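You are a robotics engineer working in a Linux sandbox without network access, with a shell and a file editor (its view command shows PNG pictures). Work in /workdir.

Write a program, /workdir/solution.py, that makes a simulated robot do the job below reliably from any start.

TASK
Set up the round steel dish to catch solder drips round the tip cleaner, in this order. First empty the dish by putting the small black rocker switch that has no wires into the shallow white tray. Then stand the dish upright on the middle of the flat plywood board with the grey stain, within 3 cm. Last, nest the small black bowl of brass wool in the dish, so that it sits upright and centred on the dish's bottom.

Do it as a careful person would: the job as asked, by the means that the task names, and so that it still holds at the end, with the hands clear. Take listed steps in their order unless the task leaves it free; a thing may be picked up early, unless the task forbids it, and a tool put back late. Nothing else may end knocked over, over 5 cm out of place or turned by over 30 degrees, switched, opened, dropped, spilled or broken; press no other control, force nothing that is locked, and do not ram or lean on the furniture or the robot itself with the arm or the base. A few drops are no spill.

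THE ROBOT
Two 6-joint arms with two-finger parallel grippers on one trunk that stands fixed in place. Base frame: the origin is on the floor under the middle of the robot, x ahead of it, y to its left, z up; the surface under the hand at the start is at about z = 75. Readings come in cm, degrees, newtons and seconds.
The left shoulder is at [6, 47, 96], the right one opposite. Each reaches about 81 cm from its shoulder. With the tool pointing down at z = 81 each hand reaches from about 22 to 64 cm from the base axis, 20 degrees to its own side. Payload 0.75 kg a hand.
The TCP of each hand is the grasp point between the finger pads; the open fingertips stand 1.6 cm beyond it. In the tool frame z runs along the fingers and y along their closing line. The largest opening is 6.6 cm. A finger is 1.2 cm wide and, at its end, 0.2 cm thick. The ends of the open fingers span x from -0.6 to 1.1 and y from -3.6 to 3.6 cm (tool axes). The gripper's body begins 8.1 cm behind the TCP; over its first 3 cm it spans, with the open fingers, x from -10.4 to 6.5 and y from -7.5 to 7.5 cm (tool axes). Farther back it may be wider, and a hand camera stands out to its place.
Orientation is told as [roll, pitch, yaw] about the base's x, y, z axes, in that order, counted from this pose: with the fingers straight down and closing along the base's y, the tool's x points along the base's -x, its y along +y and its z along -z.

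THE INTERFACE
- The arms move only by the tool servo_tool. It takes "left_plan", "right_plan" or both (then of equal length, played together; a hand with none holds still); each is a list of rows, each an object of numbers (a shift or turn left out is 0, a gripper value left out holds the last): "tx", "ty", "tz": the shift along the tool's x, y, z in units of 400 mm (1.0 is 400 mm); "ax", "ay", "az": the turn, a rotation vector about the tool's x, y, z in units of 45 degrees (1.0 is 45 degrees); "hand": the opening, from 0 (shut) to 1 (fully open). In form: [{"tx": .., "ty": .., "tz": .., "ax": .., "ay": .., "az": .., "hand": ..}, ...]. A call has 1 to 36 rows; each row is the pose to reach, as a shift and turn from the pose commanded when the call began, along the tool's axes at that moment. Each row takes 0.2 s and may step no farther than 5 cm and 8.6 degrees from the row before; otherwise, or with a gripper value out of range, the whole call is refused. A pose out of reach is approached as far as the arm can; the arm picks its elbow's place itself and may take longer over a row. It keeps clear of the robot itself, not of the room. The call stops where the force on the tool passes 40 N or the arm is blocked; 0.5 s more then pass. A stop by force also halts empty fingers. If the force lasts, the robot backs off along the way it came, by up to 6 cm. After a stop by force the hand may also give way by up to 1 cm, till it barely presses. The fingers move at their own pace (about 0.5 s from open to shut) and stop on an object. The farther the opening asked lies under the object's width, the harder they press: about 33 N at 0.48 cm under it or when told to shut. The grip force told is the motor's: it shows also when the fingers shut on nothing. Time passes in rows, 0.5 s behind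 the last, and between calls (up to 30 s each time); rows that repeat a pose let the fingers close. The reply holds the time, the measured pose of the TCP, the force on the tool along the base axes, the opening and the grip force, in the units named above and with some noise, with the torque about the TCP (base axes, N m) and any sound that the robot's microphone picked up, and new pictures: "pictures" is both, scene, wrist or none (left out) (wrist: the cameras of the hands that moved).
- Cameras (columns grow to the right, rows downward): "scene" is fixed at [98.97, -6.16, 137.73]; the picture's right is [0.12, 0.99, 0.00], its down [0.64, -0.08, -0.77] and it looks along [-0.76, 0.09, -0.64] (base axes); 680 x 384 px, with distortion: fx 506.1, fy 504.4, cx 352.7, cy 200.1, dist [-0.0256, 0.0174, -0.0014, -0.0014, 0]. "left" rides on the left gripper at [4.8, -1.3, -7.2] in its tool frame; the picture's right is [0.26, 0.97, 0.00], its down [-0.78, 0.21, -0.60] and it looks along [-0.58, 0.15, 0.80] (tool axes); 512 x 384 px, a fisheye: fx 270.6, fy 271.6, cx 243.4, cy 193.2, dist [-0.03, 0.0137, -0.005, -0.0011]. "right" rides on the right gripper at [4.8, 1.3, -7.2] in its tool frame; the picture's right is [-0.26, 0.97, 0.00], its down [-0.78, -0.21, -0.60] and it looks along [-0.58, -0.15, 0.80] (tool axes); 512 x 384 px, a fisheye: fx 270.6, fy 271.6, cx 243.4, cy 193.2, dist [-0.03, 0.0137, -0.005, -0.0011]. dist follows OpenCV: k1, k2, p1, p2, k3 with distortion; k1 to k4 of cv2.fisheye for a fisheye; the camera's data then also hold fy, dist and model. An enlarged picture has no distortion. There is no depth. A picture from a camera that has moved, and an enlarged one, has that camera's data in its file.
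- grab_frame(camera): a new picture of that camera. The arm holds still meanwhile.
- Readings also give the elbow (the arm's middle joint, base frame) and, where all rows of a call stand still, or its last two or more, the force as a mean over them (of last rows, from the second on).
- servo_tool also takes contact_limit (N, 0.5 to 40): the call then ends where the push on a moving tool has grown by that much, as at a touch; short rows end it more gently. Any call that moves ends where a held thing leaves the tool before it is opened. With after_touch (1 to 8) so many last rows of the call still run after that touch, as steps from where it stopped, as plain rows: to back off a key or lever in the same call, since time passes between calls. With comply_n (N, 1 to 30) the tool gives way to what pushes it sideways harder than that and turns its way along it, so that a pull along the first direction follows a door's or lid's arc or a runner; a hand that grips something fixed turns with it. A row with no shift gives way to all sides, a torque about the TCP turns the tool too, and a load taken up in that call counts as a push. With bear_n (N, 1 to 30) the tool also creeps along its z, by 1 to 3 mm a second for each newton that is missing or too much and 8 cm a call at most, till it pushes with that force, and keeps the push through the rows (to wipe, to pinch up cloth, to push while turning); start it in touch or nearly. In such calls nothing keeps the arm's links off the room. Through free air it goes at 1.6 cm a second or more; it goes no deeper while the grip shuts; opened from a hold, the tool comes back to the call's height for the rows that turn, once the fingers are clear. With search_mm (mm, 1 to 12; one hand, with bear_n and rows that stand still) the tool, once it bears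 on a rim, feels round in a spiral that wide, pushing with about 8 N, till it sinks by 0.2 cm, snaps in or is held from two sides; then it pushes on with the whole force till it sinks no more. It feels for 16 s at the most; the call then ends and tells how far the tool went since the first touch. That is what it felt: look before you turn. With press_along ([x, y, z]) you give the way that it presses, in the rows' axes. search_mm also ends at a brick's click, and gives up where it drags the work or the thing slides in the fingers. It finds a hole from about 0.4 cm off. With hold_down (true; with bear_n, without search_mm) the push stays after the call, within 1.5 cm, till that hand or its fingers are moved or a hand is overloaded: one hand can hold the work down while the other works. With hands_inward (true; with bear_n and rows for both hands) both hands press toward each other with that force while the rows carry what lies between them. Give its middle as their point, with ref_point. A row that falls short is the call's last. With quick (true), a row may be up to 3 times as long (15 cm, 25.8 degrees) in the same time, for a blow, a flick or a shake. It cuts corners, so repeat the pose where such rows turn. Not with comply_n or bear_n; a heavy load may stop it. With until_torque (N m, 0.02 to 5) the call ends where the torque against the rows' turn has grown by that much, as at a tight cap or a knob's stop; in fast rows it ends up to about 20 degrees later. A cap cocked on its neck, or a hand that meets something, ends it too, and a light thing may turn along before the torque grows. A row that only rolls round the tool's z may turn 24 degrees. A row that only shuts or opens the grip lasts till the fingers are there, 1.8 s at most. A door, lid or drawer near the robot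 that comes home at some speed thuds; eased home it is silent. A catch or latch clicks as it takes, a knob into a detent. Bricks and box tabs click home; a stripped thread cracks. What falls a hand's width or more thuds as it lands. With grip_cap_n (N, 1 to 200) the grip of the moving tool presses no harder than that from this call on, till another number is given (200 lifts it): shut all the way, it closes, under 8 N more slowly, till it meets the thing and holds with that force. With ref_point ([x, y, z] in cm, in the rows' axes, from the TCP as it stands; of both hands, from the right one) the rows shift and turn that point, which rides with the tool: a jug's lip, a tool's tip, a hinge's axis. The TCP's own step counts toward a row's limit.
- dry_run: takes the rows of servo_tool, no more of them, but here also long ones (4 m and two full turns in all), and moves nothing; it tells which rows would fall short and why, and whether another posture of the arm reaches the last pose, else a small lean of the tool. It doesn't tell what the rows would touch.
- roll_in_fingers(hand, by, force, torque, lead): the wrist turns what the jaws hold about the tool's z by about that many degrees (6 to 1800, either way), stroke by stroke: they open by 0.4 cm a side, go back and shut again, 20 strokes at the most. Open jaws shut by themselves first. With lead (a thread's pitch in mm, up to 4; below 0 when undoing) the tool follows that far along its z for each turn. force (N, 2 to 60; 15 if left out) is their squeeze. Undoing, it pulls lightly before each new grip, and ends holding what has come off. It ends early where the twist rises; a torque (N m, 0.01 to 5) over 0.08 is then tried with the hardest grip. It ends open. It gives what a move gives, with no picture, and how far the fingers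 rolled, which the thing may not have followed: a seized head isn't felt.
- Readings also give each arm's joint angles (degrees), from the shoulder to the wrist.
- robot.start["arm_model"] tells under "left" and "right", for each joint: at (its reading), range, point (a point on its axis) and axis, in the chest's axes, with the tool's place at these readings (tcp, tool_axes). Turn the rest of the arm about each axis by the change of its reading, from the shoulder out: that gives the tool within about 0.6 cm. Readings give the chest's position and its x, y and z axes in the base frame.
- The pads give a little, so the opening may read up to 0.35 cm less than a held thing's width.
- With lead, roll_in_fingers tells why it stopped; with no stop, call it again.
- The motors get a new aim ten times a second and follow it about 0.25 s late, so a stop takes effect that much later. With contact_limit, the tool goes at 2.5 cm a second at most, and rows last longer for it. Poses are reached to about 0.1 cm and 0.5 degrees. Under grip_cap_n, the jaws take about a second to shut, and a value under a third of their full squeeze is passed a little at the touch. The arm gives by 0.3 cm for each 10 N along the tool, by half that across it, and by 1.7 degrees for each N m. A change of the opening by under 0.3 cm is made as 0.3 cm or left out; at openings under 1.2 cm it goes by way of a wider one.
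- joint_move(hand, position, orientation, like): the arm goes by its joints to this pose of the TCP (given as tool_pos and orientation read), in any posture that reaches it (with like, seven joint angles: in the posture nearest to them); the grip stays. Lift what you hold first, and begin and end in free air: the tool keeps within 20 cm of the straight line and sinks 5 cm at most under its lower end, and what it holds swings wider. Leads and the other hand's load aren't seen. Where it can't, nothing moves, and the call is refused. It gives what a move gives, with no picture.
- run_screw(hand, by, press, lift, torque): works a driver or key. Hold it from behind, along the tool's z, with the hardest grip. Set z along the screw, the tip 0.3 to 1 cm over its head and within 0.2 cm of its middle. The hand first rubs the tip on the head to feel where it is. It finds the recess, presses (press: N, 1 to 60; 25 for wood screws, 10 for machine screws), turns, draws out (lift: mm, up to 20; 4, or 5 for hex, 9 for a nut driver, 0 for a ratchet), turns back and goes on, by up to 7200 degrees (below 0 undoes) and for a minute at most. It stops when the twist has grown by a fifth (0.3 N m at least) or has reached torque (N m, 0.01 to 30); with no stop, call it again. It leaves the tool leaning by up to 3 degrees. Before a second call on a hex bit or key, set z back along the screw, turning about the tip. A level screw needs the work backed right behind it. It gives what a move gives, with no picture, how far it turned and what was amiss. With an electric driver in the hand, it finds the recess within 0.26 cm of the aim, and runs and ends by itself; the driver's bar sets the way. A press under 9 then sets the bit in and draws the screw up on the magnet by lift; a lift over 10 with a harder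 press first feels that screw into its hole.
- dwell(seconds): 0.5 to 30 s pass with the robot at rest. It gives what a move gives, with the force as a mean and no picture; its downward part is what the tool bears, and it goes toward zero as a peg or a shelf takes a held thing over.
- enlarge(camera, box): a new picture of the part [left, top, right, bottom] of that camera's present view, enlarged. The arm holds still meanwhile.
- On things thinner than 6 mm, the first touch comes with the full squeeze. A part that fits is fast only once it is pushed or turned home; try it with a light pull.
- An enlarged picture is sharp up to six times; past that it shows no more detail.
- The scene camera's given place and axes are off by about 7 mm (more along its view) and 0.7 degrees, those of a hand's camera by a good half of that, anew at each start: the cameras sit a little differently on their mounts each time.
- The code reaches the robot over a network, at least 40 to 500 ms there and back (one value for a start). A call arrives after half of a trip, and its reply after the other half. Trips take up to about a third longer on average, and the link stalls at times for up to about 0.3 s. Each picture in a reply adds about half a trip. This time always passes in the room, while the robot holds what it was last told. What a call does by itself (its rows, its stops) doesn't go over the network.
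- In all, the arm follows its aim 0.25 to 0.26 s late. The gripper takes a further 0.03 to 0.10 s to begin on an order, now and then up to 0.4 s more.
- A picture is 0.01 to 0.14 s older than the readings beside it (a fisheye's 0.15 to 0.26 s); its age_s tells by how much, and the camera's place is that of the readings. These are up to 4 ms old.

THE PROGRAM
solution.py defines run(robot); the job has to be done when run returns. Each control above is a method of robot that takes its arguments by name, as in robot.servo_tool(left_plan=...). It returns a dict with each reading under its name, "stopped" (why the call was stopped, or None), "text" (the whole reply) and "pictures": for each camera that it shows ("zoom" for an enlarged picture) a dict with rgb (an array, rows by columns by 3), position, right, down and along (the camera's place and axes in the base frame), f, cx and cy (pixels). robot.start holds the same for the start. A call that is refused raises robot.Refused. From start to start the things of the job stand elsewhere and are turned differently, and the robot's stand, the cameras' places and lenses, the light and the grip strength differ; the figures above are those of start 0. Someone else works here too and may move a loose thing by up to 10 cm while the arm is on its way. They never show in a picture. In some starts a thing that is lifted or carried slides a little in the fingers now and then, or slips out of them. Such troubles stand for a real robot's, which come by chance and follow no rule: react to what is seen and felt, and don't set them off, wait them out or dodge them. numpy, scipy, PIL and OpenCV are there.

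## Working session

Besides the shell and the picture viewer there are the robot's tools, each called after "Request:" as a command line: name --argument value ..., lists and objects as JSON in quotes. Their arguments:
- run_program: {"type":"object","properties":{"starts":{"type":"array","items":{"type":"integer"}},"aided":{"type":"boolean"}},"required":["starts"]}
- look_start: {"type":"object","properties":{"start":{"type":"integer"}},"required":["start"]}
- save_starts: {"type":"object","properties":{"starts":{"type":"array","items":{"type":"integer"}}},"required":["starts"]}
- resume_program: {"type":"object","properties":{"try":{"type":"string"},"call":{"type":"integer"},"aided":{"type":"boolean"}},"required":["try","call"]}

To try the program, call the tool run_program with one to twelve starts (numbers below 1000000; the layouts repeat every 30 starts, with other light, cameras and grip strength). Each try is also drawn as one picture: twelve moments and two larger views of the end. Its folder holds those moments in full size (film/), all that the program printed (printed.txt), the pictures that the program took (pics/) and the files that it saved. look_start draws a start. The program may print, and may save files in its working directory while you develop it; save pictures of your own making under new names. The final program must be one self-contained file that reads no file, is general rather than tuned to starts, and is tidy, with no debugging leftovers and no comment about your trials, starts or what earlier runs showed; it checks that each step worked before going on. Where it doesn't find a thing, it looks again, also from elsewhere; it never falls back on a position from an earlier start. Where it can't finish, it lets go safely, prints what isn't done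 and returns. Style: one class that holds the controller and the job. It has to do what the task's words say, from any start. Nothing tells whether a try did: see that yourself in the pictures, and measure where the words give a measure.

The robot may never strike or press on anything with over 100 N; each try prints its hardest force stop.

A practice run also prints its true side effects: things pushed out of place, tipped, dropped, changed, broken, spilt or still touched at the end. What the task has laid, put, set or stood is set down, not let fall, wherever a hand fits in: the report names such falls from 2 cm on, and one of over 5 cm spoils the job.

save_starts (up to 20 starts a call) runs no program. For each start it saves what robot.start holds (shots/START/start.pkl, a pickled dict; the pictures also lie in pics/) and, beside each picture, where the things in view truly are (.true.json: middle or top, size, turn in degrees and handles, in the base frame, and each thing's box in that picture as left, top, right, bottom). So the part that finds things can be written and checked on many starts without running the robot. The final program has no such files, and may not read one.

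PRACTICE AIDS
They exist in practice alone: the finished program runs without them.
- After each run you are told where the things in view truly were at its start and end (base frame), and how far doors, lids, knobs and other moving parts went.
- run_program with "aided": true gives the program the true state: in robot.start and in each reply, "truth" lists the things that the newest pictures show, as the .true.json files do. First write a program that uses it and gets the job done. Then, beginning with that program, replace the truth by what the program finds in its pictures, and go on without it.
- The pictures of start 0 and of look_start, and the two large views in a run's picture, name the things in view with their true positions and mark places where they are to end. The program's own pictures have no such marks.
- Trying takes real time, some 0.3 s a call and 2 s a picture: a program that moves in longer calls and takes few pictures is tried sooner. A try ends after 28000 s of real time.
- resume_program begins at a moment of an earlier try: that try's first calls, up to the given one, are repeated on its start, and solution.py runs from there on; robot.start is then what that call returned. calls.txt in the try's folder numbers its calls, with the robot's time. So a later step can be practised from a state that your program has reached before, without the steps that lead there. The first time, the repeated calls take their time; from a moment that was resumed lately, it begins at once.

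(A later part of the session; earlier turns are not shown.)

```bash
cd /workdir; grep -n -B14 -A14 '!!' runs/014_start11/printed.txt | cut -c1-190; echo; grep -B8 '!!' runs/014_start12/printed.txt | cut -c1-190; for k in 8 19; do echo == $k; grep -E "## truth (board|tray)|PLAN|see .* board" runs/014_start$k/printed.txt | cut -c1-150; done
```

```text
29-  [33|13] move left [51.47  1.68 81.99] lean 24 err [ 0.04 -0.01  0.15 -0.13 -0.   -0.14] q [46. 53. 55.  1. 45. -5.] F [-14.3, 16.0, 4.6] w 3.2
30-  [33|13] trim True 0 err [ 0.04 -0.01  0.15 -0.13 -0.   -0.14] q [46. 53. 55.  1. 45. -5.] F [-14.3, 16.0, 4.6] w 3.2
31-  [34|14] see left dish True 0.98/0.72 [52.53  0.51 75.21] tilt 0 off [-0.47  0.51  0.26] true tilt 0
32-  [34|14] see left switch True 0.76/1.00 [52.93  0.13 75.41] tilt 0 off [-0.07  0.13  0.06] true tilt 0
33-  [35|14] move left [52.21  0.93 80.24] lean 24 err [-0.07  0.01 -0.07  0.08 -0.08 -0.15] q [46. 57. 50.  0. 45. -4.] F [-22.1, 23.1, 2.5] w 3.2
34-  [35|14] trim True 0 err [-0.07  0.01 -0.07  0.08 -0.08 -0.15] q [46. 57. 50.  0. 45. -4.] F [-22.1, 23.1, 2.5] w 3.2
35-  [36|15] see left dish True 1.00/0.67 [52.53  0.49 75.2 ] tilt 0 off [-0.46  0.49  0.25] true tilt 0
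36-  [36|15] see left switch True 0.60/1.00 0.76/1.00 0.76/1.00 0.57/1.00 0.74/1.00 0.68/1.00 0.79/1.00 0.47/1.00 0.40/1.00 0.62/1.00 [53.96  0.1  76.86] tilt 72 off [-0.1   0.38  0.71] true
37-  [37|15] move left [52.74  0.3  77.95] lean 24 err [ 0.01 -0.01  0.    0.26 -0.1   0.41] q [46. 62. 45. -0. 46. -3.] F [-22.8, 24.2, 3.9] w 3.2
38-  [37|15] trim True 0 err [ 0.01 -0.01  0.    0.26 -0.1   0.41] q [46. 62. 45. -0. 46. -3.] F [-22.8, 24.2, 3.9] w 3.2
39-  [38|16] see left dish True 1.00/0.57 [52.6   0.43 75.15] tilt 0 off [-0.4   0.43  0.2 ] true tilt 0
40-  [38|16] see left switch True 0.52/0.90 0.64/0.97 0.71/0.88 0.43/1.00 0.67/0.92 0.77/0.86 0.70/0.89 0.51/0.93 0.38/0.99 0.75/1.00 [53.44 -0.97 76.86] tilt 79 off [-0.09  0.03  0.58] true
41-  [39|16] grip left 0 12 -> 1.89 9.6
42-  [40|16] move left [52.9   0.04 82.75] lean 24 err [-0.14  0.13 -0.04  0.42  0.42 -0.15] q [46. 59. 42.  0. 52. -3.] F [11.3, -11.9, -7.2] w 1.89
43:   !! [41] stopped stopped in row 2 (left hand): the force on the tool passed its limit at 40 N (the readings are from after the stop); the commanded pose is now the measured one
44-  [41|16] carry True [52.9   0.04 77.96] err [ 0.02 -0.09  4.88 -0.47 -0.38 -0.12] q [46. 58. 44.  0. 50. -3.] F [7.0, -7.7, 0.5] w 1.89
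45-  [42|17] hold switch  slid [0. 0. 0. 0. 0. 0.] tilt 1.1 off [-0.03 -0.07  0.19] true tilt 1
46-  [42|17] see left tray None 0.00/0.00
47-  [43|18] see scene tray True 0.77/1.00 [37.09 16.4  75.  ] tilt 0 off [-0.91  0.3  -0.  ] true tilt 0
48-  [44|18] carry True [37.05 16.74 77.8 ] err [ 0.09 -0.08  1.27  0.26  0.02  0.09] q [ 40.  25. 117.  33.  18. -63.] F [12.1, -10.1, -8.8] w 1.89
49-  [45|19] hold switch  slid [0. 0. 0. 0. 0. 0.] tilt 0.3 off [-0.52 -0.58  0.12] true tilt 1
50-  [45|19] see left tray True 0.71/0.61 [37.15 16.33 75.  ] tilt 0 off [-0.85  0.23  0.  ] true tilt 0
51-  [45|19] trim True 0 err [0.03 0.08 0.   0.26 0.02 0.09] q [ 40.  25. 117.  33.  18. -63.] F [12.1, -10.1, -8.8] w 1.89
52-  [46|19] move left [37.11 16.58 78.5 ] lean 24 err [ 0.01 -0.02  0.12 -0.48 -0.05 -0.18] q [ 40.  25. 118.  37.  17. -67.] F [2.8, -2.5, 6.2] w 1.89
53-  [50|19] touch True 0.82(6) 0.24(6) 0.08(10) 0.04(11) 0.06(14) err [ 0.15 -0.21  0.06 -0.39 -0.38 -0.32] q [ 40.  27. 117.  39.  16. -69.] F [-11.1, 9.4, 14.0] w 1.89
54-  [51|19] grip left 4.0 200 -> 3.99 0.6
55-  [52|19] move left [35.95 20.02 86.  ] lean 24 err [-0.22  0.11 -0.38  0.51  0.08 -0.07] q [ 36.  11. 123.  26.  27. -59.] F [11.8, -10.9, -8.3] w 3.99
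56-  [53|19] grip left 6.6 200 -> 6.59 0.0
57-   ## truth switch [37.7, 17.0, 77.7] -> [37.8, 16.7, 76.5] tilt 0

  [116|36] trim True 6 err [-0.25 -0.13  0.08  0.2   0.55 -0.02] q [36. 59. 48.  1. 63.  2.] F [-3.2, -1.6, -6.9] w 6.59
  [117|37] see right bowl True 0.98/0.85 [ 55.36 -10.07  75.14] tilt 0 off [0.26 0.03 0.14] true tilt 0
  [118|37] grip right 0 20 -> 6.11 18.3
  [119|37] move right [ 55.33 -10.1   80.6 ] lean 12 err [-0.08 -0.08 -0.49 -0.48  0.51 -0.03] q [36. 58. 47.  1. 66.  2.] F [0.6, -0.4, -9.4] w 6.11
  [120|37] carry True [ 55.33 -10.1   78.31] err [ 0.11  0.08  2.52  0.03 -0.22 -0.03] q [36. 57. 47.  1. 65.  2.] F [26.9, 20.3, -6.6] w 6.11
  [121|38] hold bowl 1.00/0.74 slid [ 0.03  0.05  0.03  0.04  0.18 -0.01] tilt 0.4 off [ 0.24 -0.01  0.11] true tilt 0
  [121|38] see right dish None 0.00/0.00
  [122|39] see scene dish True 0.62/0.29 [ 36.14 -12.71  77.  ] tilt 0 off [ 0.54 -0.11  0.25] true tilt 0
   !! [123] stopped stopped in row 19 (right hand): the held thing left the tool; the commanded pose is now the measured one
== 8
  [29|12] PLAN switch left lean 16 strain 0.1 gap 0.99 0.2s
  [65|21] see scene board True 1.00/1.00 [34.83 -6.63 75.  ] tilt 0 off [ 0.03  0.17 -0.  ] true tilt 0
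  [66|22] PLAN dish left lean 12 strain 0.1 gap 4.17 0.3s
   ## truth board [34.8, -6.8, 75.9] -> [38.3, -2.4, 75.9] tilt 0
  [81|27] see left board None 0.18/0.27 0.54/0.21 0.54/0.21
  [82|28] see scene board True 0.00/0.00 1.00/0.45 [38.33 -2.2  75.  ] tilt 0 off [ 0.03  0.2  -0.  ] true tilt 0
  [85|29] see left board None 0.40/0.18
  [86|30] see scene board True 1.00/0.84 [38.34 -2.19 75.  ] tilt 0 off [ 0.04  0.21 -0.  ] true tilt 0
  [95|31] see left board True 0.81/0.66 [38.48 -2.14 75.  ] tilt 0 off [ 0.18  0.26 -0.  ] true tilt 0
  [97|33] PLAN bowl right lean 12 strain 0.6 gap 2.33 0.6s
  [126|41] see right board True 0.77/0.62 [38.38 -2.2  75.  ] tilt 0 off [0.08 0.2  0.  ] true tilt 0
  [128|42] see scene board True 0.88/1.00 [38.34 -2.18 75.  ] tilt 0 off [ 0.04  0.22 -0.  ] true tilt 0
== 19
  [29|12] PLAN switch right lean 16 strain 0.1 gap 0.99 0.2s
  [65|22] PLAN switch left lean 0 strain 0.0 gap 1.17 0.1s
  [96|30] see scene board True 1.00/0.61 [ 32.24 -11.15  75.  ] tilt 0 off [-0.36  0.35 -0.  ] true tilt 0
  [97|31] PLAN dish right lean 11 strain 0.1 gap 1.91 0.3s
  [118|36] see right board None 0.54/0.21 0.54/0.21 0.54/0.21
  [119|37] see scene board None 0.67/0.27 0.67/0.27 0.67/0.27
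   ## truth board [32.6, -11.5, 75.9] -> [36.0, -8.6, 75.9] tilt 0
  [122|38] see right board None 0.00/0.18
  [123|39] see scene board True 0.03/0.66 1.00/0.73 [35.61 -8.28 75.  ] tilt 0 off [-0.39  0.32 -0.  ] true tilt 0
  [125|40] see right board None 0.49/0.20
  [126|41] see scene board True 1.00/0.64 [35.6  -8.29 75.  ] tilt 0 off [-0.4   0.31 -0.  ] true tilt 0
  [137|42] see right board True 0.81/0.66 [35.61 -8.42 75.  ] tilt 0 off [-0.39  0.18  0.  ] true tilt 0
  [139|44] PLAN bowl right lean 0 strain 0.0 gap 6.85 0.6s
  [171|52] see right board True 0.80/0.54 [35.62 -8.4  75.  ] tilt 0 off [-0.38  0.2   0.  ] true tilt 0
  [173|53] see scene board True 0.91/1.00 [35.61 -8.28 75.  ] tilt 0 off [-0.39  0.32 -0.  ] true tilt 0
```

View /workdir/runs/014_start12/film.png

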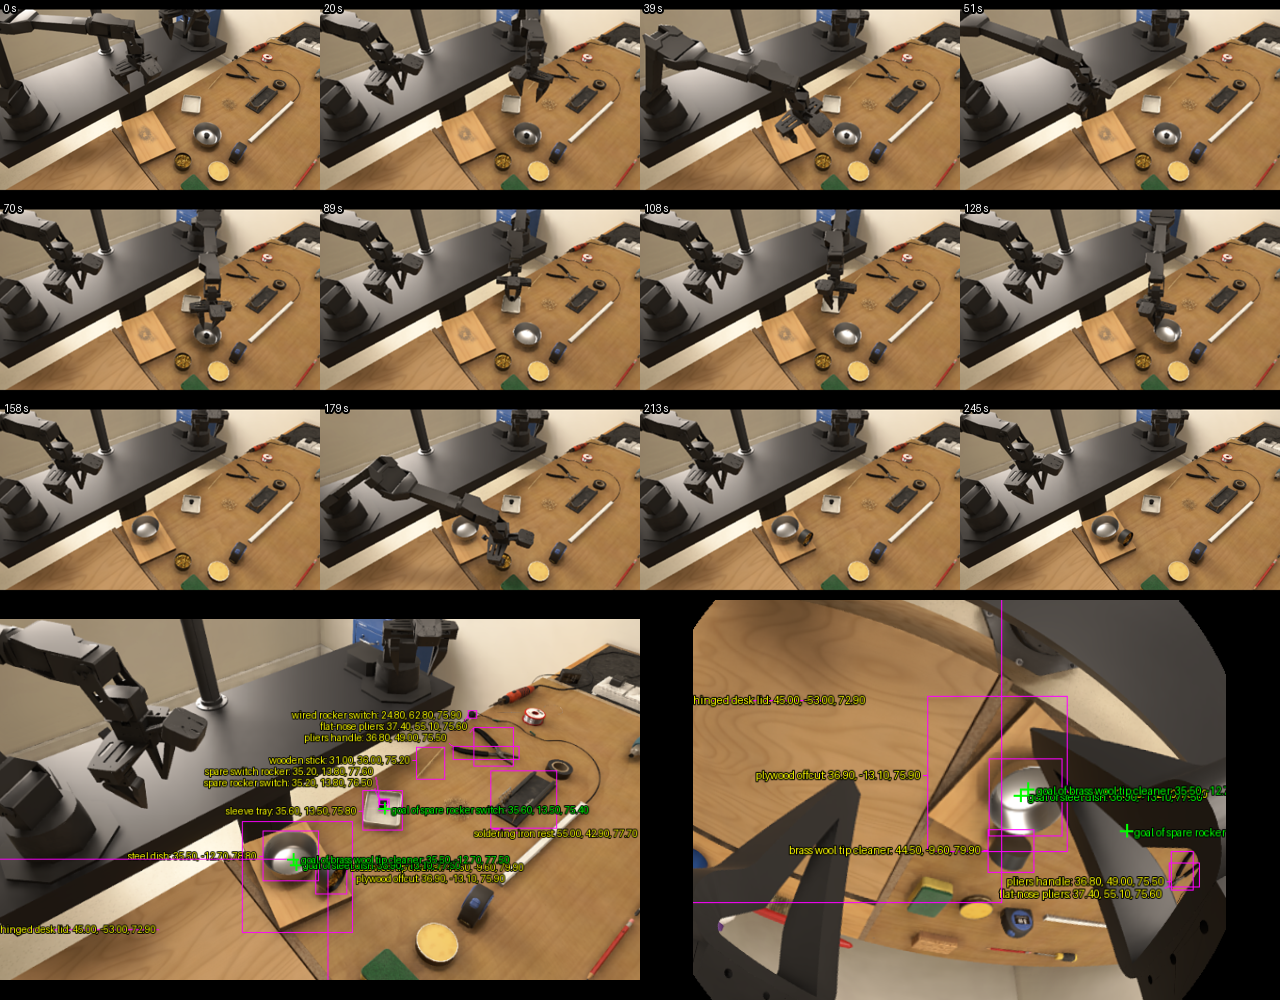

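```bash
cd /workdir && wc -l src/*.py && cat src/a_head.py src/b_arm.py src/c_move.py
```

```text
  159 src/a_head.py
   57 src/b_arm.py
  109 src/c_move.py
   96 src/d_cam.py
  175 src/e_find.py
  137 src/f_bench.py
  209 src/g_job.py
   72 src/z_dev.py
 1014 total
"""Set up the steel dish to catch solder drips round the tip cleaner.

The switch goes from the dish into the tray, the dish onto the middle of the
board, and the bowl of brass wool into the dish.

Lengths are in cm and angles in degrees. A pose is a 4 x 4 matrix in the base
frame; the pose of a thing is that of the middle of its underside.
"""
from types import SimpleNamespace

import cv2
import numpy as np
from scipy.optimize import least_squares
from scipy.spatial.transform import Rotation

HANDS = ("left", "right")
OTHER = {"left": "right", "right": "left"}
SIDE = {"left": 1, "right": -1}
JOINTS = [0, 1, 3, 4, 5, 6]
UP = np.array([0.0, 0.0, 1.0])
TABLE = 75.0
OPEN = 6.6
HAND = 20.0
BENCH = np.array([46.0, 1.0, TABLE])

# What goes onto or into what, in this order.
STEPS = {"switch": "tray", "dish": "board", "bowl": "dish"}

# size: the radius or half sides. top, near, floor: the heights of the top edge, of
# the edge that bounds the thing on the camera's side and of its bearing face.
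# taper: how much narrower it gets for each cm down. look: how it differs from the
# wooden table. level: the least of that measure just inside its outline.
THINGS = {
    "board": SimpleNamespace(size=(11.0, 7.5), top=1.8, near=1.8, floor=1.8, taper=0.0,
                             look="light", level=0.8),
    "tray": SimpleNamespace(size=(5.5, 4.25), top=1.5, near=1.3, floor=0.4, taper=0.3,
                            look="grey", level=0.3),
    "dish": SimpleNamespace(size=(5.47,), top=4.1, near=4.1, floor=0.4, taper=0.19,
                            look="grey", level=0.1),
    "bowl": SimpleNamespace(size=(3.0,), top=2.8, near=0.0, floor=2.8, taper=0.0,
                            look="dark", level=-0.6),
    "switch": SimpleNamespace(size=(1.16,), top=2.0, near=0.7, floor=2.0, taper=0.18,
                              look="dark", level=-0.45),
}
MOUTH = SimpleNamespace(size=(2.92,), top=2.8, near=2.8, taper=0.0, look="brass", level=1.2)

# The opening that goes round each thing, the force that holds it, and the
# openings that show it to be held.
GRIPS = {
    "switch": SimpleNamespace(opening=3.2, force=12, held=(1.2, 2.7)),
    "dish": SimpleNamespace(opening=2.6, force=200, held=(0.06, 1.2)),
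    "bowl": SimpleNamespace(opening=OPEN, force=20, held=(5.2, 6.4)),
}
CONTRAST = 0.12

# How far off centre the dish and the bowl may stand.
CENTRED = {"dish": 1.8, "bowl": 0.55}

# A place that both hands reach, the cost of setting a thing down there on its
# way, and the cost from which on a pose can't be taken.
BETWEEN = np.array([41.0, 0.0, TABLE])
DETOUR = 6.0
HOPELESS = 16.0

# What each hand looks at to calibrate, how far short of it, and with what roll.
STATIONS = {
    "left": [("tray", 6, 0), ("board", 26, -35), ("dish", 6, 35), ("dish", 30, 0), ("bowl", 6, -20)],
    "right": [("board", 22, 0), ("bowl", 6, 35), ("dish", 32, -35), ("dish", 6, 0), ("board", 6, 20)],
}

# How far the joints' zeros and the scene camera's pose may be off.
JOINT_DOUBT = np.array([1.2, 0.4, 0.4, 3.0, 1.0, 3.0])
SCENE_DOUBT = np.array([1.0, 1.0, 1.0, 0.7, 0.7, 0.7])

# Friction holds each joint this far behind its aim. The shoulder's lag grows with
# its angle: the table gives angles, and the lag there while it falls and rises.
LAG = np.array([0.1, 0.0, 0.15, 0.12, 0.17, 0.15])
SHOULDER_LAG = ([-10, 19, 40, 60], [-0.9, -1.2, -2.2, -2.4], [0.8, 0.8, 0.3, 0.25])

# The point between the pads that grips, in the tool's frame.
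PADS = np.array([0.25, 0.0, 0.7])

# The open finger on the tool's +y side: the edges that the hand's camera sees,
# and corners that enclose its blade and its root.
FINGER_EDGES = [
    ((1.587, 5.049, -1.989), (0.890, 3.700, 1.352), 14),
    ((0.601, 3.300, 1.692), (0.101, 3.300, 1.698), 5),
    ((-0.245, 3.326, 1.414), (-1.788, 3.738, -2.996), 16),
]
FINGER_TIP = [(-0.15, 3.3, 1.7), (0.85, 3.3, 1.7), (0.85, 3.55, 1.7), (-0.15, 3.55, 1.7)]
FINGER_MIDDLE = [(-1.8, 3.75, -3.0), (-1.8, 5.45, -3.0), (2.0, 4.0, -3.0), (1.85, 5.45, -3.0)]
FINGER_ROOT = [(2.2, 4.2, -4.4), (2.2, 6.6, -4.4), (-1.8, 4.4, -7.5), (-1.8, 7.2, -7.5)]

# The gripper's body and its camera, as the middles and half sides of boxes.
BODY = [((0, 0, -9.0), (3.0, 7.5, 2.0)), ((-2, 0, -11.0), (8.5, 3.0, 4.0))]
CORNERS = np.array(np.meshgrid([-1, 1], [-1, 1], [-1, 1])).reshape(3, -1).T


def frame(shift=(0, 0, 0), turn=(0, 0, 0)):
    """The pose with this place and this rotation vector."""
    pose = np.eye(4)
    pose[:3, :3] = cv2.Rodrigues(np.radians(np.array(turn, float)))[0]
    pose[:3, 3] = shift
    return pose


def nudged(pose, change):
    """The pose shifted, and turned about its own place, along the base axes."""
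    result = frame(turn=change[3:]) @ pose
    result[:3, 3] = pose[:3, 3] + change[:3]
    return result


def difference(pose, start):
    """The change that nudges start into pose."""
    turn = Rotation.from_matrix(pose[:3, :3] @ start[:3, :3].T).as_rotvec(degrees=True)
    return np.r_[pose[:3, 3] - start[:3, 3], turn]


def apply(pose, points):
    return np.asarray(points, float) @ pose[:3, :3].T + pose[:3, 3]


def pointing(point, heading, lean, roll=0.0):
    """The tool's pose with the fingers down, leaning towards heading."""
    return frame(point, heading * UP) @ frame(turn=(0, 180 - lean, 0)) @ frame(turn=roll * UP)


def tilt(pose):
    return np.degrees(np.arccos(np.clip(pose[2, 2], -1, 1)))


def filled(corners):
    """Points spread through the convex body with these corners."""
    first, second = np.triu_indices(len(corners), 1)
    shares = np.linspace(0, 1, 7)[:, None, None]
    return (corners[first] * shares + corners[second] * (1 - shares)).reshape(-1, 3)


def sample(image, pixels):
    pixels = np.clip(pixels, -1e4, 1e4).astype(np.float32)
    return cv2.remap(image, pixels, None, cv2.INTER_LINEAR)


class DripCatcher:
    """Controller and job."""

    def __init__(self, robot):
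        self.robot = robot
        self.reading = robot.start
        self.arms = {hand: self.read_arm(hand) for hand in HANDS}
        self.way = {hand: np.zeros(6) for hand in HANDS}
        self.aim = {hand: self.told_pose(hand) for hand in HANDS}
        self.mount = {hand: np.eye(4) for hand in HANDS}
        self.error = {camera: np.zeros(6) for camera in HANDS + ("scene",)}
        self.place = {}
        self.held = {}
        self.done = set()

    # ------------------------------------------------------------ arm model

    def read_arm(self, hand):
        model = self.robot.start["arm_model"][hand]
        chest = np.array(self.robot.start["chest position"])
        axes = np.array(model["axis"])[JOINTS]
        tool = frame(chest + model["tcp"])
        tool[:3, :3] = Rotation.from_matrix(np.array(model["tool_axes"]).T).as_matrix()
        return SimpleNamespace(
            at=np.array(model["at"])[JOINTS], limits=np.array(model["range"])[JOINTS],
            axes=axes / np.linalg.norm(axes, axis=1, keepdims=True),
            points=np.array(model["point"])[JOINTS] + chest, tool=tool)

    def angles(self, hand):
        return np.array(self.reading[hand + "_joint angles"])[JOINTS]

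    def forward(self, hand, angles):
        """The tool's pose at these joint angles, and the joints' axes and places."""
        arm, link, axes, points = self.arms[hand], np.eye(4), [], []
        for axis, point, angle in zip(arm.axes, arm.points, angles - arm.at):
            axes.append(link[:3, :3] @ axis)
            points.append(apply(link, point))
            joint = frame(turn=axis * angle)
            joint[:3, 3] = point - joint[:3, :3] @ point
            link = link @ joint
        return link @ arm.tool, np.array(axes), np.array(points)

    def inverse(self, hand, goal, angles):
        """The joint angles near the given ones that bring the tool closest to goal."""
        for _ in range(30):
            pose, axes, points = self.forward(hand, angles)
            jacobian = np.c_[np.radians(np.cross(axes, pose[:3, 3] - points)), axes]
            step = np.linalg.solve(jacobian @ jacobian.T + 1e-4 * np.eye(6),
                                   jacobian @ difference(goal, pose))
            angles = angles + step * min(1.0, 20.0 / max(np.abs(step).max(), 1e-9))
            angles[2] = max(angles[2], 12.0)
            if np.abs(step).max() < 0.005:
                break
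        return angles

    def told_pose(self, hand):
        pose = frame(self.reading[hand + "_tool_pos"])
        turn = Rotation.from_euler("xyz", self.reading[hand + "_orientation"], degrees=True)
        pose[:3, :3] = turn.as_matrix() @ np.diag([-1.0, 1.0, -1.0])
        return pose

    def correction(self, hand, angles, error):
        """What takes a told pose to the true one if the joint readings are off by error."""
        true, told = self.forward(hand, angles + error)[0], self.forward(hand, angles)[0]
        return true @ np.linalg.inv(told)

    def tool(self, hand):
        return self.correction(hand, self.angles(hand), self.error[hand]) @ self.told_pose(hand)

    def opening(self, hand):
        return self.reading[hand + "_grip_width"]

    # --------------------------------------------------------------- motion

    @staticmethod
    def lag(angles, way):
        """How far the joints trail their aims after moving this way (1 up, -1 down)."""
        falling, rising = (np.interp(angles[1], SHOULDER_LAG[0], lags) for lags in SHOULDER_LAG[1:])
        lag = LAG * way
        lag[1] = np.interp(way[1], [-1, 1], [falling, rising])
        return lag

    def follow(self, hand, poses):
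        """Run the tool through these poses, leading each joint by its lag. False if stopped."""
        error, angles, way, aims = self.error[hand], self.angles(hand), self.way[hand], [self.aim[hand]]
        offset = difference(aims[0], self.forward(hand, angles + self.lag(angles, way))[0])
        for pose in poses:
            step = self.inverse(hand, pose, angles + error) - error - angles
            step[np.abs(step) < np.where(step * way > 0, 0.02, 0.1)] = 0
            angles, way = angles + step, np.where(step == 0, way, np.sign(step))
            aim = nudged(self.forward(hand, angles + self.lag(angles, way))[0], offset)
            last, stride = aims[-1], difference(aim, aims[-1])
            count = int(max(np.linalg.norm(stride[:3]) / 4, np.linalg.norm(stride[3:]) / 7)) + 1
            aims += [nudged(last, stride * (part + 1) / count) for part in range(count)]
        self.way[hand] = way
        return self.send(hand, aims[1:])

    def send(self, hand, aims):
        for first in range(0, len(aims), 36):
            origin, rows = np.linalg.inv(self.aim[hand]), []
            for aim in aims[first:first + 36]:
                values = difference(origin @ aim, np.eye(4)) / [40, 40, 40, 45, 45, 45]
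                rows.append(dict(zip(("tx", "ty", "tz", "ax", "ay", "az"), values.tolist())))
            self.reading, self.aim[hand] = self.robot.servo_tool(**{hand + "_plan": rows}), aim
            if self.reading["stopped"]:
                self.aim[hand], self.way[hand] = self.told_pose(hand), np.zeros(6)
                return False
        return True

    def line(self, hand, goal, pace):
        """Poses from here to goal that start and end gently, at most pace (cm) apart."""
        start = self.tool(hand)
        change = difference(goal, start)
        length = max(np.linalg.norm(change[:3]), np.linalg.norm(change[3:]) / 2.5)
        share = np.linspace(0, 1, int(1.5 * length / pace) + 3)[1:]
        return [nudged(start, change * s * s * (3 - 2 * s)) for s in share]

    def trim(self, hand, goal, depth=0.2):
        """Close in on goal by swinging the wrist alone, which moves most finely."""
        for _ in range(6):
            tool = self.tool(hand)
            x, y, z = apply(np.linalg.inv(tool), goal[:3, 3])
            if np.hypot(x, y) < 0.1 and abs(z) < depth:
                return True
            swing = frame(-HAND * UP, np.degrees([-y, x, 0]) / HAND) @ frame(HAND * UP)
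            pose = tool @ swing if abs(z) < depth and np.hypot(x, y) < 0.6 else goal
            if np.linalg.norm([x, y, z]) > 1.5 or not self.follow(hand, [pose] * 2):
                return False
        return np.linalg.norm(self.tool(hand)[:3, 3] - goal[:3, 3]) < 2 * depth

    def move(self, hand, goal, pace=2.0):
        return self.follow(hand, self.line(hand, goal, pace))

    def grip(self, hand, width, force=200):
        rows = [{"hand": width / OPEN}] * 2
        self.reading = self.robot.servo_tool(**{hand + "_plan": rows}, grip_cap_n=force)

    def strain(self, hand, pose):
        """How awkward a pose is for an arm: about 0 when easy, over 10 when out of reach."""
        arm = self.arms[hand]
        upper, fore, tool = np.linalg.norm(
            np.diff(np.vstack([arm.points[[1, 2, 4]], arm.tool[:3, 3]]), axis=0), axis=1)
        x, y, z = apply(pose, -tool * UP) - arm.points[1]
        span = np.linalg.norm([x, y, z])
        slope = np.arccos(min((span ** 2 + fore ** 2 - upper ** 2) / (2 * span * fore), 1.0))
        slope -= np.arcsin(z / span)
        heading = frame(turn=np.degrees(np.arctan2(y, x)) * UP)
        ahead, aside, above = (heading @ frame(turn=(0, np.degrees(slope), 0)))[:3, :3].T @ pose[:3, 2]
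        bend, twist = np.degrees([np.arccos(ahead), np.arctan2(aside, -above)])
        roll = np.degrees(np.arccos(np.clip(-heading[:3, 0] @ pose[:3, 0], -1, 1)))
        return (max(span - upper - fore + 3.3, 0) ** 2 * 2 + (max(22 - bend, 0) / 8) ** 2
                + (twist / 50) ** 2 + (roll / 150) ** 2 + (max(roll - 105, 0) / 10) ** 2)

    def heading(self, hand, point):
        x, y, _ = point - self.arms[hand].points[1]
        return np.degrees(np.arctan2(y, x))

    def withdraw(self, hand):
        """Draw the hand back along its fingers till it is above all things."""
        tool = self.tool(hand)
        if tool[2, 3] < TABLE + 10:
            self.move(hand, tool @ frame(UP * (TABLE + 11 - tool[2, 3]) / min(tool[2, 2], -0.6)), 0.8)

    def park(self, hand):
        """Take the hand out of the other's and the cameras' way."""
        self.withdraw(hand)
        point = np.array([26.0, SIDE[hand] * 30.0, TABLE + 27])
        if np.linalg.norm(self.tool(hand)[:3, 3] - point) > 3:
            self.move(hand, pointing(point, self.heading(hand, point), 0), 2.5)

    def look_at(self, hand, point, short=6, roll=0):
        """Take a picture of point from high up, with the wrist that much short of it."""
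        self.park(OTHER[hand])
        self.withdraw(hand)
        shoulder, heading = self.arms[hand].points[1], self.heading(hand, point)
        distance = np.linalg.norm((point - shoulder)[:2])
        out = np.clip(distance - short, 28, 52)
        lean = np.clip(np.degrees(np.arctan2(distance - 4 - out, 37)), 0, 28)
        wrist = apply(frame([*shoulder[:2], TABLE + 37], heading * UP), [out, 0, 0])
        self.move(hand, pointing(wrist, heading, lean, roll) @ frame(HAND * UP), 2.5)
        return self.look(hand)
```

```bash
cd /workdir && cat src/d_cam.py src/e_find.py
```

```text
    # -------------------------------------------------------------- cameras

    def make_view(self, camera, picture):
        """A picture with its camera's pose, its colour measures and its usable pixels."""
        told = frame(picture["position"])
        told[:3, :3] = Rotation.from_matrix(
            np.c_[picture["right"], picture["down"], picture["along"]]).as_matrix()
        view = SimpleNamespace(
            camera=camera, told=told, model=picture.get("model"), dist=picture.get("dist"),
            focal=np.array([picture["f"], picture.get("fy", picture["f"])]),
            centre=np.array([picture["cx"], picture["cy"]]),
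            angles=self.angles(camera) if camera in HANDS else None)
        view.pose = self.camera_pose(view, self.error[camera])

        red, green, blue = cv2.split(cv2.GaussianBlur(picture["rgb"].astype(np.float32), (0, 0), 0.8))
        wood = (red > 60) & (green < 0.92 * red) & (blue < 0.8 * green)
        wood = wood if wood.mean() > 0.01 else red > 0
        level, tint = np.median(red[wood]), np.median(blue[wood] / red[wood])
        red, blue = red / level, blue / level
        grey = blue - tint * red
        view.looks = {"dark": -red, "grey": grey, "light": red - 2 * np.maximum(grey - 0.1, 0),
                      "brass": (red - blue) / (red + blue + 0.05) - np.log(blue + 0.03) / 2}

        free = (picture["rgb"].max(axis=2) > 2).astype(np.uint8)
        free = cv2.morphologyEx(free, cv2.MORPH_CLOSE, np.ones((15, 15)))
        view.free = cv2.erode(free, np.ones((7, 7)), borderValue=0).astype(np.float32)
        return self.masked(view, self.robot_parts(camera))

    def masked(self, view, parts):
        """The view without the pixels that these convex point sets cover."""
        hidden = np.zeros(view.free.shape, np.uint8)
        for part in parts:
            if (apply(np.linalg.inv(view.pose), part)[:, 2] > -3).all():
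                pixels = np.clip(self.project(view, part), -3000, 3000).astype(np.int32)
                cv2.fillConvexPoly(hidden, cv2.convexHull(pixels), 1)
        free = view.free * (cv2.dilate(hidden, np.ones((7, 7))) == 0)
        return SimpleNamespace(**{**vars(view), "free": free})

    def camera_pose(self, view, error):
        if view.camera == "scene":
            return nudged(view.told, error)
        return self.correction(view.camera, view.angles, error) @ view.told @ self.mount[view.camera]

    @staticmethod
    def hand_parts(opening):
        """Convex point sets in the tool's frame: four for the fingers, then the body."""
        fingers = [np.add(FINGER_MIDDLE + end, [0, (opening - OPEN) / 2, 0]) * [1, side, 1]
                   for end in (FINGER_TIP, FINGER_ROOT) for side in (1, -1)]
        return [filled(part) for part in fingers + [CORNERS * half + middle for middle, half in BODY]]

    def robot_parts(self, camera):
        """Convex point sets that enclose what of the robot may block this camera."""
        if camera in HANDS:
            return [apply(self.tool(camera), part) for part in self.hand_parts(self.opening(camera))[:4]]
        parts = []
        for hand in HANDS:
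            tool = self.tool(hand)
            joints = self.forward(hand, self.angles(hand) + self.error[hand])[2][[1, 2, 4]]
            joints = np.vstack([joints, apply(tool, -12 * UP)])[:, None] + 3.5 * CORNERS
            parts += [apply(tool, part) for part in self.hand_parts(self.opening(hand))]
            parts += [np.vstack(link) for link in zip(joints, joints[1:])]
        return parts

    @staticmethod
    def project(view, points, pose=None):
        pose = view.pose if pose is None else pose
        x, y, z = np.moveaxis((points - pose[:3, 3]) @ pose[:3, :3], -1, 0)
        k = view.dist
        if view.model == "fisheye":
            radius = np.hypot(x, y) + 1e-9
            angle = np.arctan2(radius, z)
            bent = np.polyval([k[3], k[2], k[1], k[0], 1], np.minimum(angle, 1.3) ** 2)
            a, b = x * angle * bent / radius, y * angle * bent / radius
        else:
            a, b = x / np.maximum(z, 1e-3), y / np.maximum(z, 1e-3)
            if k is not None:
                r2 = a * a + b * b
                bent = 1 + r2 * (k[0] + r2 * (k[1] + r2 * k[4]))
                a, b = (a * bent + 2 * k[2] * a * b + k[3] * (r2 + 2 * a * a),
                        b * bent + 2 * k[3] * a * b + k[2] * (r2 + 2 * b * b))
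        return np.stack([a, b], axis=-1) * view.focal + view.centre

    def look(self, camera):
        return self.make_view(camera, self.robot.grab_frame(camera=camera)["pictures"][camera])

    def zoom(self, centre, reach):
        """The scene camera's enlarged view of what lies within reach of centre."""
        angle = np.radians(np.arange(0, 360, 15))
        ring = centre + reach * np.c_[np.cos(angle), np.sin(angle), 0 * angle]
        whole = self.make_view("scene", self.robot.start["pictures"]["scene"])
        pixels, size = self.project(whole, np.vstack([ring, ring + 4 * UP])), whole.free.shape[::-1]
        low = np.clip(pixels.min(axis=0), 0, np.subtract(size, 40))
        high = np.clip(pixels.max(axis=0), low + 39, size)
        reply = self.robot.enlarge(camera="scene", box=[int(value) for value in (*low, *high)])
        return self.make_view("scene", reply["pictures"]["zoom"])

    # ------------------------------------------------------- finding things

    @staticmethod
    def footprint(thing):
        """Points round a thing's outline, and the outward direction at each."""
        size = thing.size
        if len(size) == 1:
            angle = np.radians(np.arange(0, 360, 5))
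            outward = np.c_[np.cos(angle), np.sin(angle), 0 * angle]
            return size[0] * outward, outward
        along = np.tile(np.linspace(-0.8, 0.8, 14), 4)[:, None]
        outward = np.repeat([[1.0, 0, 0], [0, 1, 0], [-1, 0, 0], [0, -1, 0]], 14, axis=0)
        return (outward + along * np.cross(UP, outward)) * [*size, 0], outward

    def body(self, name):
        """Points round a thing's top and underside."""
        thing, (points, outward) = THINGS[name], self.footprint(THINGS[name])
        return np.vstack([points + thing.top * UP, points - thing.taper * thing.top * outward])

    def shape(self, view, name, point):
        """What to look for: from close by, and against the steel, the bowl shows by its mouth."""
        close = np.linalg.norm(view.pose[:3, 3] - point) < 23
        return MOUTH if name == "bowl" and (close or "dish" in self.bearers(name, point)) else THINGS[name]

    def outline(self, view, thing, pose):
        """The edge points of a thing that bound it in this view, and their tangents."""
        points, outward = self.footprint(thing)
        far = points + thing.top * UP
        near = points - thing.taper * (thing.top - thing.near) * outward + thing.near * UP
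        if len(thing.size) == 2:
            eye = apply(np.linalg.inv(pose), view.pose[:3, 3])
            facing = ((eye - points) * outward).sum(axis=1, keepdims=True) > 0
            return np.where(facing, near, far), np.cross(UP, outward)
        rings = np.vstack([far, near])
        pixels = self.project(view, apply(pose, rings)).astype(np.float32)
        hull = cv2.convexHull(pixels, clockwise=True, returnPoints=False)[:, 0]
        hull = np.r_[hull, hull[0]]
        run = np.r_[0, np.cumsum(np.linalg.norm(np.diff(rings[hull], axis=0), axis=1))]
        stops = np.linspace(0, run[-1], 72, endpoint=False)
        points = np.column_stack([np.interp(stops, run, axis) for axis in rings[hull].T])
        return points, np.roll(points, -1, axis=0) - np.roll(points, 1, axis=0)

    def detect(self, view, name, centre, reach):
        """The standing pose within reach of centre whose outline the picture bears out best."""
        thing, cell = self.shape(view, name, centre), 0.2
        rim, count = int(np.linalg.norm(thing.size) / cell) + 2, 2 * int(reach / cell) + 1
        steps = cell * np.arange(-(count // 2) - rim, count // 2 + rim + 1)
        x, y = np.meshgrid(centre[0] + steps, centre[1] + steps, indexing="ij")
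        layers = []
        for height in (thing.top, thing.near):
            pixels = self.project(view, np.dstack([x, y, 0 * x + centre[2] + height]))
            plan = cv2.GaussianBlur(sample(view.looks[thing.look], pixels), (0, 0), 1.0)
            slope = np.array(np.gradient(-plan)) * (cv2.dilate(plan, np.ones((5, 5))) > thing.level)
            free = cv2.erode(sample(view.free, pixels), np.ones((3, 3)))
            layers.append((slope * free / np.maximum(np.hypot(*slope), 0.25 * CONTRAST), free))
        maps = []
        for angle in np.radians(np.arange(0, 360, 5)):
            c, s = np.float32(np.cos(angle)), np.float32(np.sin(angle))
            far, near = (np.array([c * slope[0] + s * slope[1], free]) for slope, free in layers)
            maps.append(np.where((view.pose[0, 3] - x) * c + (view.pose[1, 3] - y) * s > 0, near, far))

        points, outward = self.footprint(thing)
        best = (-1.0, frame(centre))
        for yaw in range(0, 180, 5) if len(thing.size) == 2 else [0]:
            cells = np.rint(apply(frame(turn=yaw * UP), points) / cell).astype(int) + rim
            ways = np.rint((np.degrees(np.arctan2(outward[:, 1], outward[:, 0])) + yaw) / 5).astype(int)
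            total = sum(maps[way % 72][:, i:i + count, j:j + count] for (i, j, _), way in zip(cells, ways))
            score = total[0] / (np.maximum(total[1], 0.4 * len(points)) + 0.1 * len(points)) * 1.1
            i, j = np.unravel_index(score.argmax(), score.shape)
            if score[i, j] > best[0]:
                best = (score[i, j], frame([x[i + rim, 0], y[0, j + rim], centre[2]], yaw * UP))
        return best

    def trace(self, view, look, pose, points, tangents, width):
        """The picture's edges within width (cm) of these outline points."""
        places = apply(pose, points)
        pixels = self.project(view, places)
        along = self.project(view, apply(pose, points + 0.01 * tangents)) - pixels
        across = along[:, ::-1] * [-1, 1] / np.linalg.norm(along, axis=1, keepdims=True)
        scale = view.focal[0] / np.linalg.norm(places.mean(axis=0) - view.pose[:3, 3])
        width = max(width * scale, 1.5)
        steps = np.arange(-width - 2, width + 2.01, 0.25)
        lines = pixels[:, None] + steps[:, None] * across[:, None]
        profile = sample(view.looks[look], lines)
        free = sample(view.free, lines) > 0.99
        fall = (profile[:, :-10] - profile[:, 10:]) * (free[:, :-10] & free[:, 10:])
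        steps = steps[5:-5]
        peak = (np.minimum(fall, 4 * CONTRAST) + 0.1 * fall) * np.exp(-0.5 * (steps / width) ** 2)
        close = np.abs(steps - steps[peak.argmax(axis=1), None]) <= 2
        strength = (fall * close).max(axis=1)
        weight = np.maximum(fall * close - 0.6 * strength[:, None], 0) + 1e-9
        edges = pixels + across * (weight @ steps / weight.sum(axis=1))[:, None]
        seen = free[:, len(steps) // 2 - 3:len(steps) // 2 + 14].all(axis=1)
        found = seen & (strength > 0.35 * CONTRAST)
        return SimpleNamespace(view=view, points=points[found], edges=edges[found], across=across[found],
                               seen=seen.mean(), share=1 / len(points), noise=0.3 + 0.015 * scale)

    def misfit(self, trace, pose, camera=None):
        pixels = self.project(trace.view, apply(pose, trace.points), camera)
        return ((pixels - trace.edges) * trace.across).sum(axis=1) / trace.noise

    def fit(self, view, look, outline, guess, doubt, widths):
        """Fit an outline to the view's edges; doubt tells how far guess may be off."""
        change = np.zeros(6)
        for width in widths:
            pose = nudged(guess, change)
            trace = self.trace(view, look, pose, *outline(pose), width)

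            def residuals(change):
                edge = self.misfit(trace, nudged(guess, change))
                return np.r_[np.sign(edge) * np.sqrt(np.log1p(edge ** 2)), 2 * change / doubt]

            change = least_squares(residuals, change, method="lm", x_scale=doubt, ftol=1e-4).x
        pose = nudged(guess, change)
        agreed = (np.abs(self.misfit(trace, pose)) < 2).sum() * trace.share
        return SimpleNamespace(pose=pose, trace=trace, seen=trace.seen, support=agreed / max(trace.seen, 0.4))

    def fit_thing(self, view, name, guess, doubt, widths=(0.6, 0.3, 0.15)):
        thing = self.shape(view, name, guess[:3, 3])
        return self.fit(view, thing.look, lambda pose: self.outline(view, thing, pose),
                        guess, np.array(doubt, float), widths)

    def fit_mount(self, view):
        """Find how a hand's camera sits on its mount from the outline of the open fingers."""
        points, tangents = [], []
        for side in (1, -1):
            for start, end, count in FINGER_EDGES:
                line = np.linspace(start, end, count) + [0, (self.opening(view.camera) - OPEN) / 2, 0]
                points.append(line * [1, side, 1])
                tangents.append(np.gradient(line, axis=0) * [side, 1, side])
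        to_camera = np.linalg.inv(view.pose) @ self.tool(view.camera)
        points, tangents = apply(to_camera, np.vstack(points)), np.vstack(tangents) @ to_camera[:3, :3].T
        bare = SimpleNamespace(**{**vars(view), "pose": np.eye(4), "free": np.ones_like(view.free)})

        along = self.project(bare, points + 0.01 * tangents) - self.project(bare, points)
        across = 3 * along[:, ::-1] * [-1, 1] / np.linalg.norm(along, axis=1, keepdims=True)
        shifts = np.stack(np.meshgrid(*[np.linspace(-1, 1, 21)] * 3), axis=-1).reshape(-1, 1, 3)
        pixels, light = self.project(bare, points + shifts), np.log(0.07 - view.looks["dark"])
        score = (sample(light, pixels + across) - sample(light, pixels - across)).mean(axis=1)
        found = self.fit(bare, "dark", lambda _: (points, tangents), frame(shifts[score.argmax(), 0]),
                         np.full(6, 0.4), widths=(0.3, 0.15, 0.1))
        if found.support > 0.6:
            self.mount[view.camera] = self.mount[view.camera] @ np.linalg.inv(found.pose)
            view.pose = self.camera_pose(view, self.error[view.camera])
        return found

    def calibrate(self, sightings):
        """Adjust the joints' zeros and the scene camera's pose till all sightings agree."""
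        cameras = list(self.error)
        things = list({id(place): place for place, _ in sightings}.values())
        views = {id(trace.view): trace.view for _, trace in sightings}
        doubt = np.r_[JOINT_DOUBT, JOINT_DOUBT, SCENE_DOUBT, np.tile([5.0, 5.0, 20.0], len(things))]

        def unpack(values):
            changes = values[18:].reshape(-1, 3)
            return (dict(zip(cameras, values[:18].reshape(3, 6))),
                    {id(p): nudged(p, np.r_[c[:2], 0, 0, 0, c[2]]) for p, c in zip(things, changes)})

        def residuals(values):
            errors, poses = unpack(values)
            eyes = {key: self.camera_pose(view, errors[view.camera]) for key, view in views.items()}
            edges = [self.misfit(trace, poses[id(place)], eyes[id(trace.view)])
                     for place, trace in sightings]
            return np.r_[np.concatenate(edges) / 3, values / doubt]

        values = np.r_[np.concatenate(list(self.error.values())), np.zeros(3 * len(things))]
        for loss, scale in (("soft_l1", 4.0), ("cauchy", 1.0)):
            result = least_squares(residuals, values, loss=loss, f_scale=scale, x_scale=doubt,
                                   ftol=1e-3, max_nfev=20)
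            values = result.x
        self.error, poses = unpack(values)
        for place in things:
            place[:] = poses[id(place)]
        return result
```

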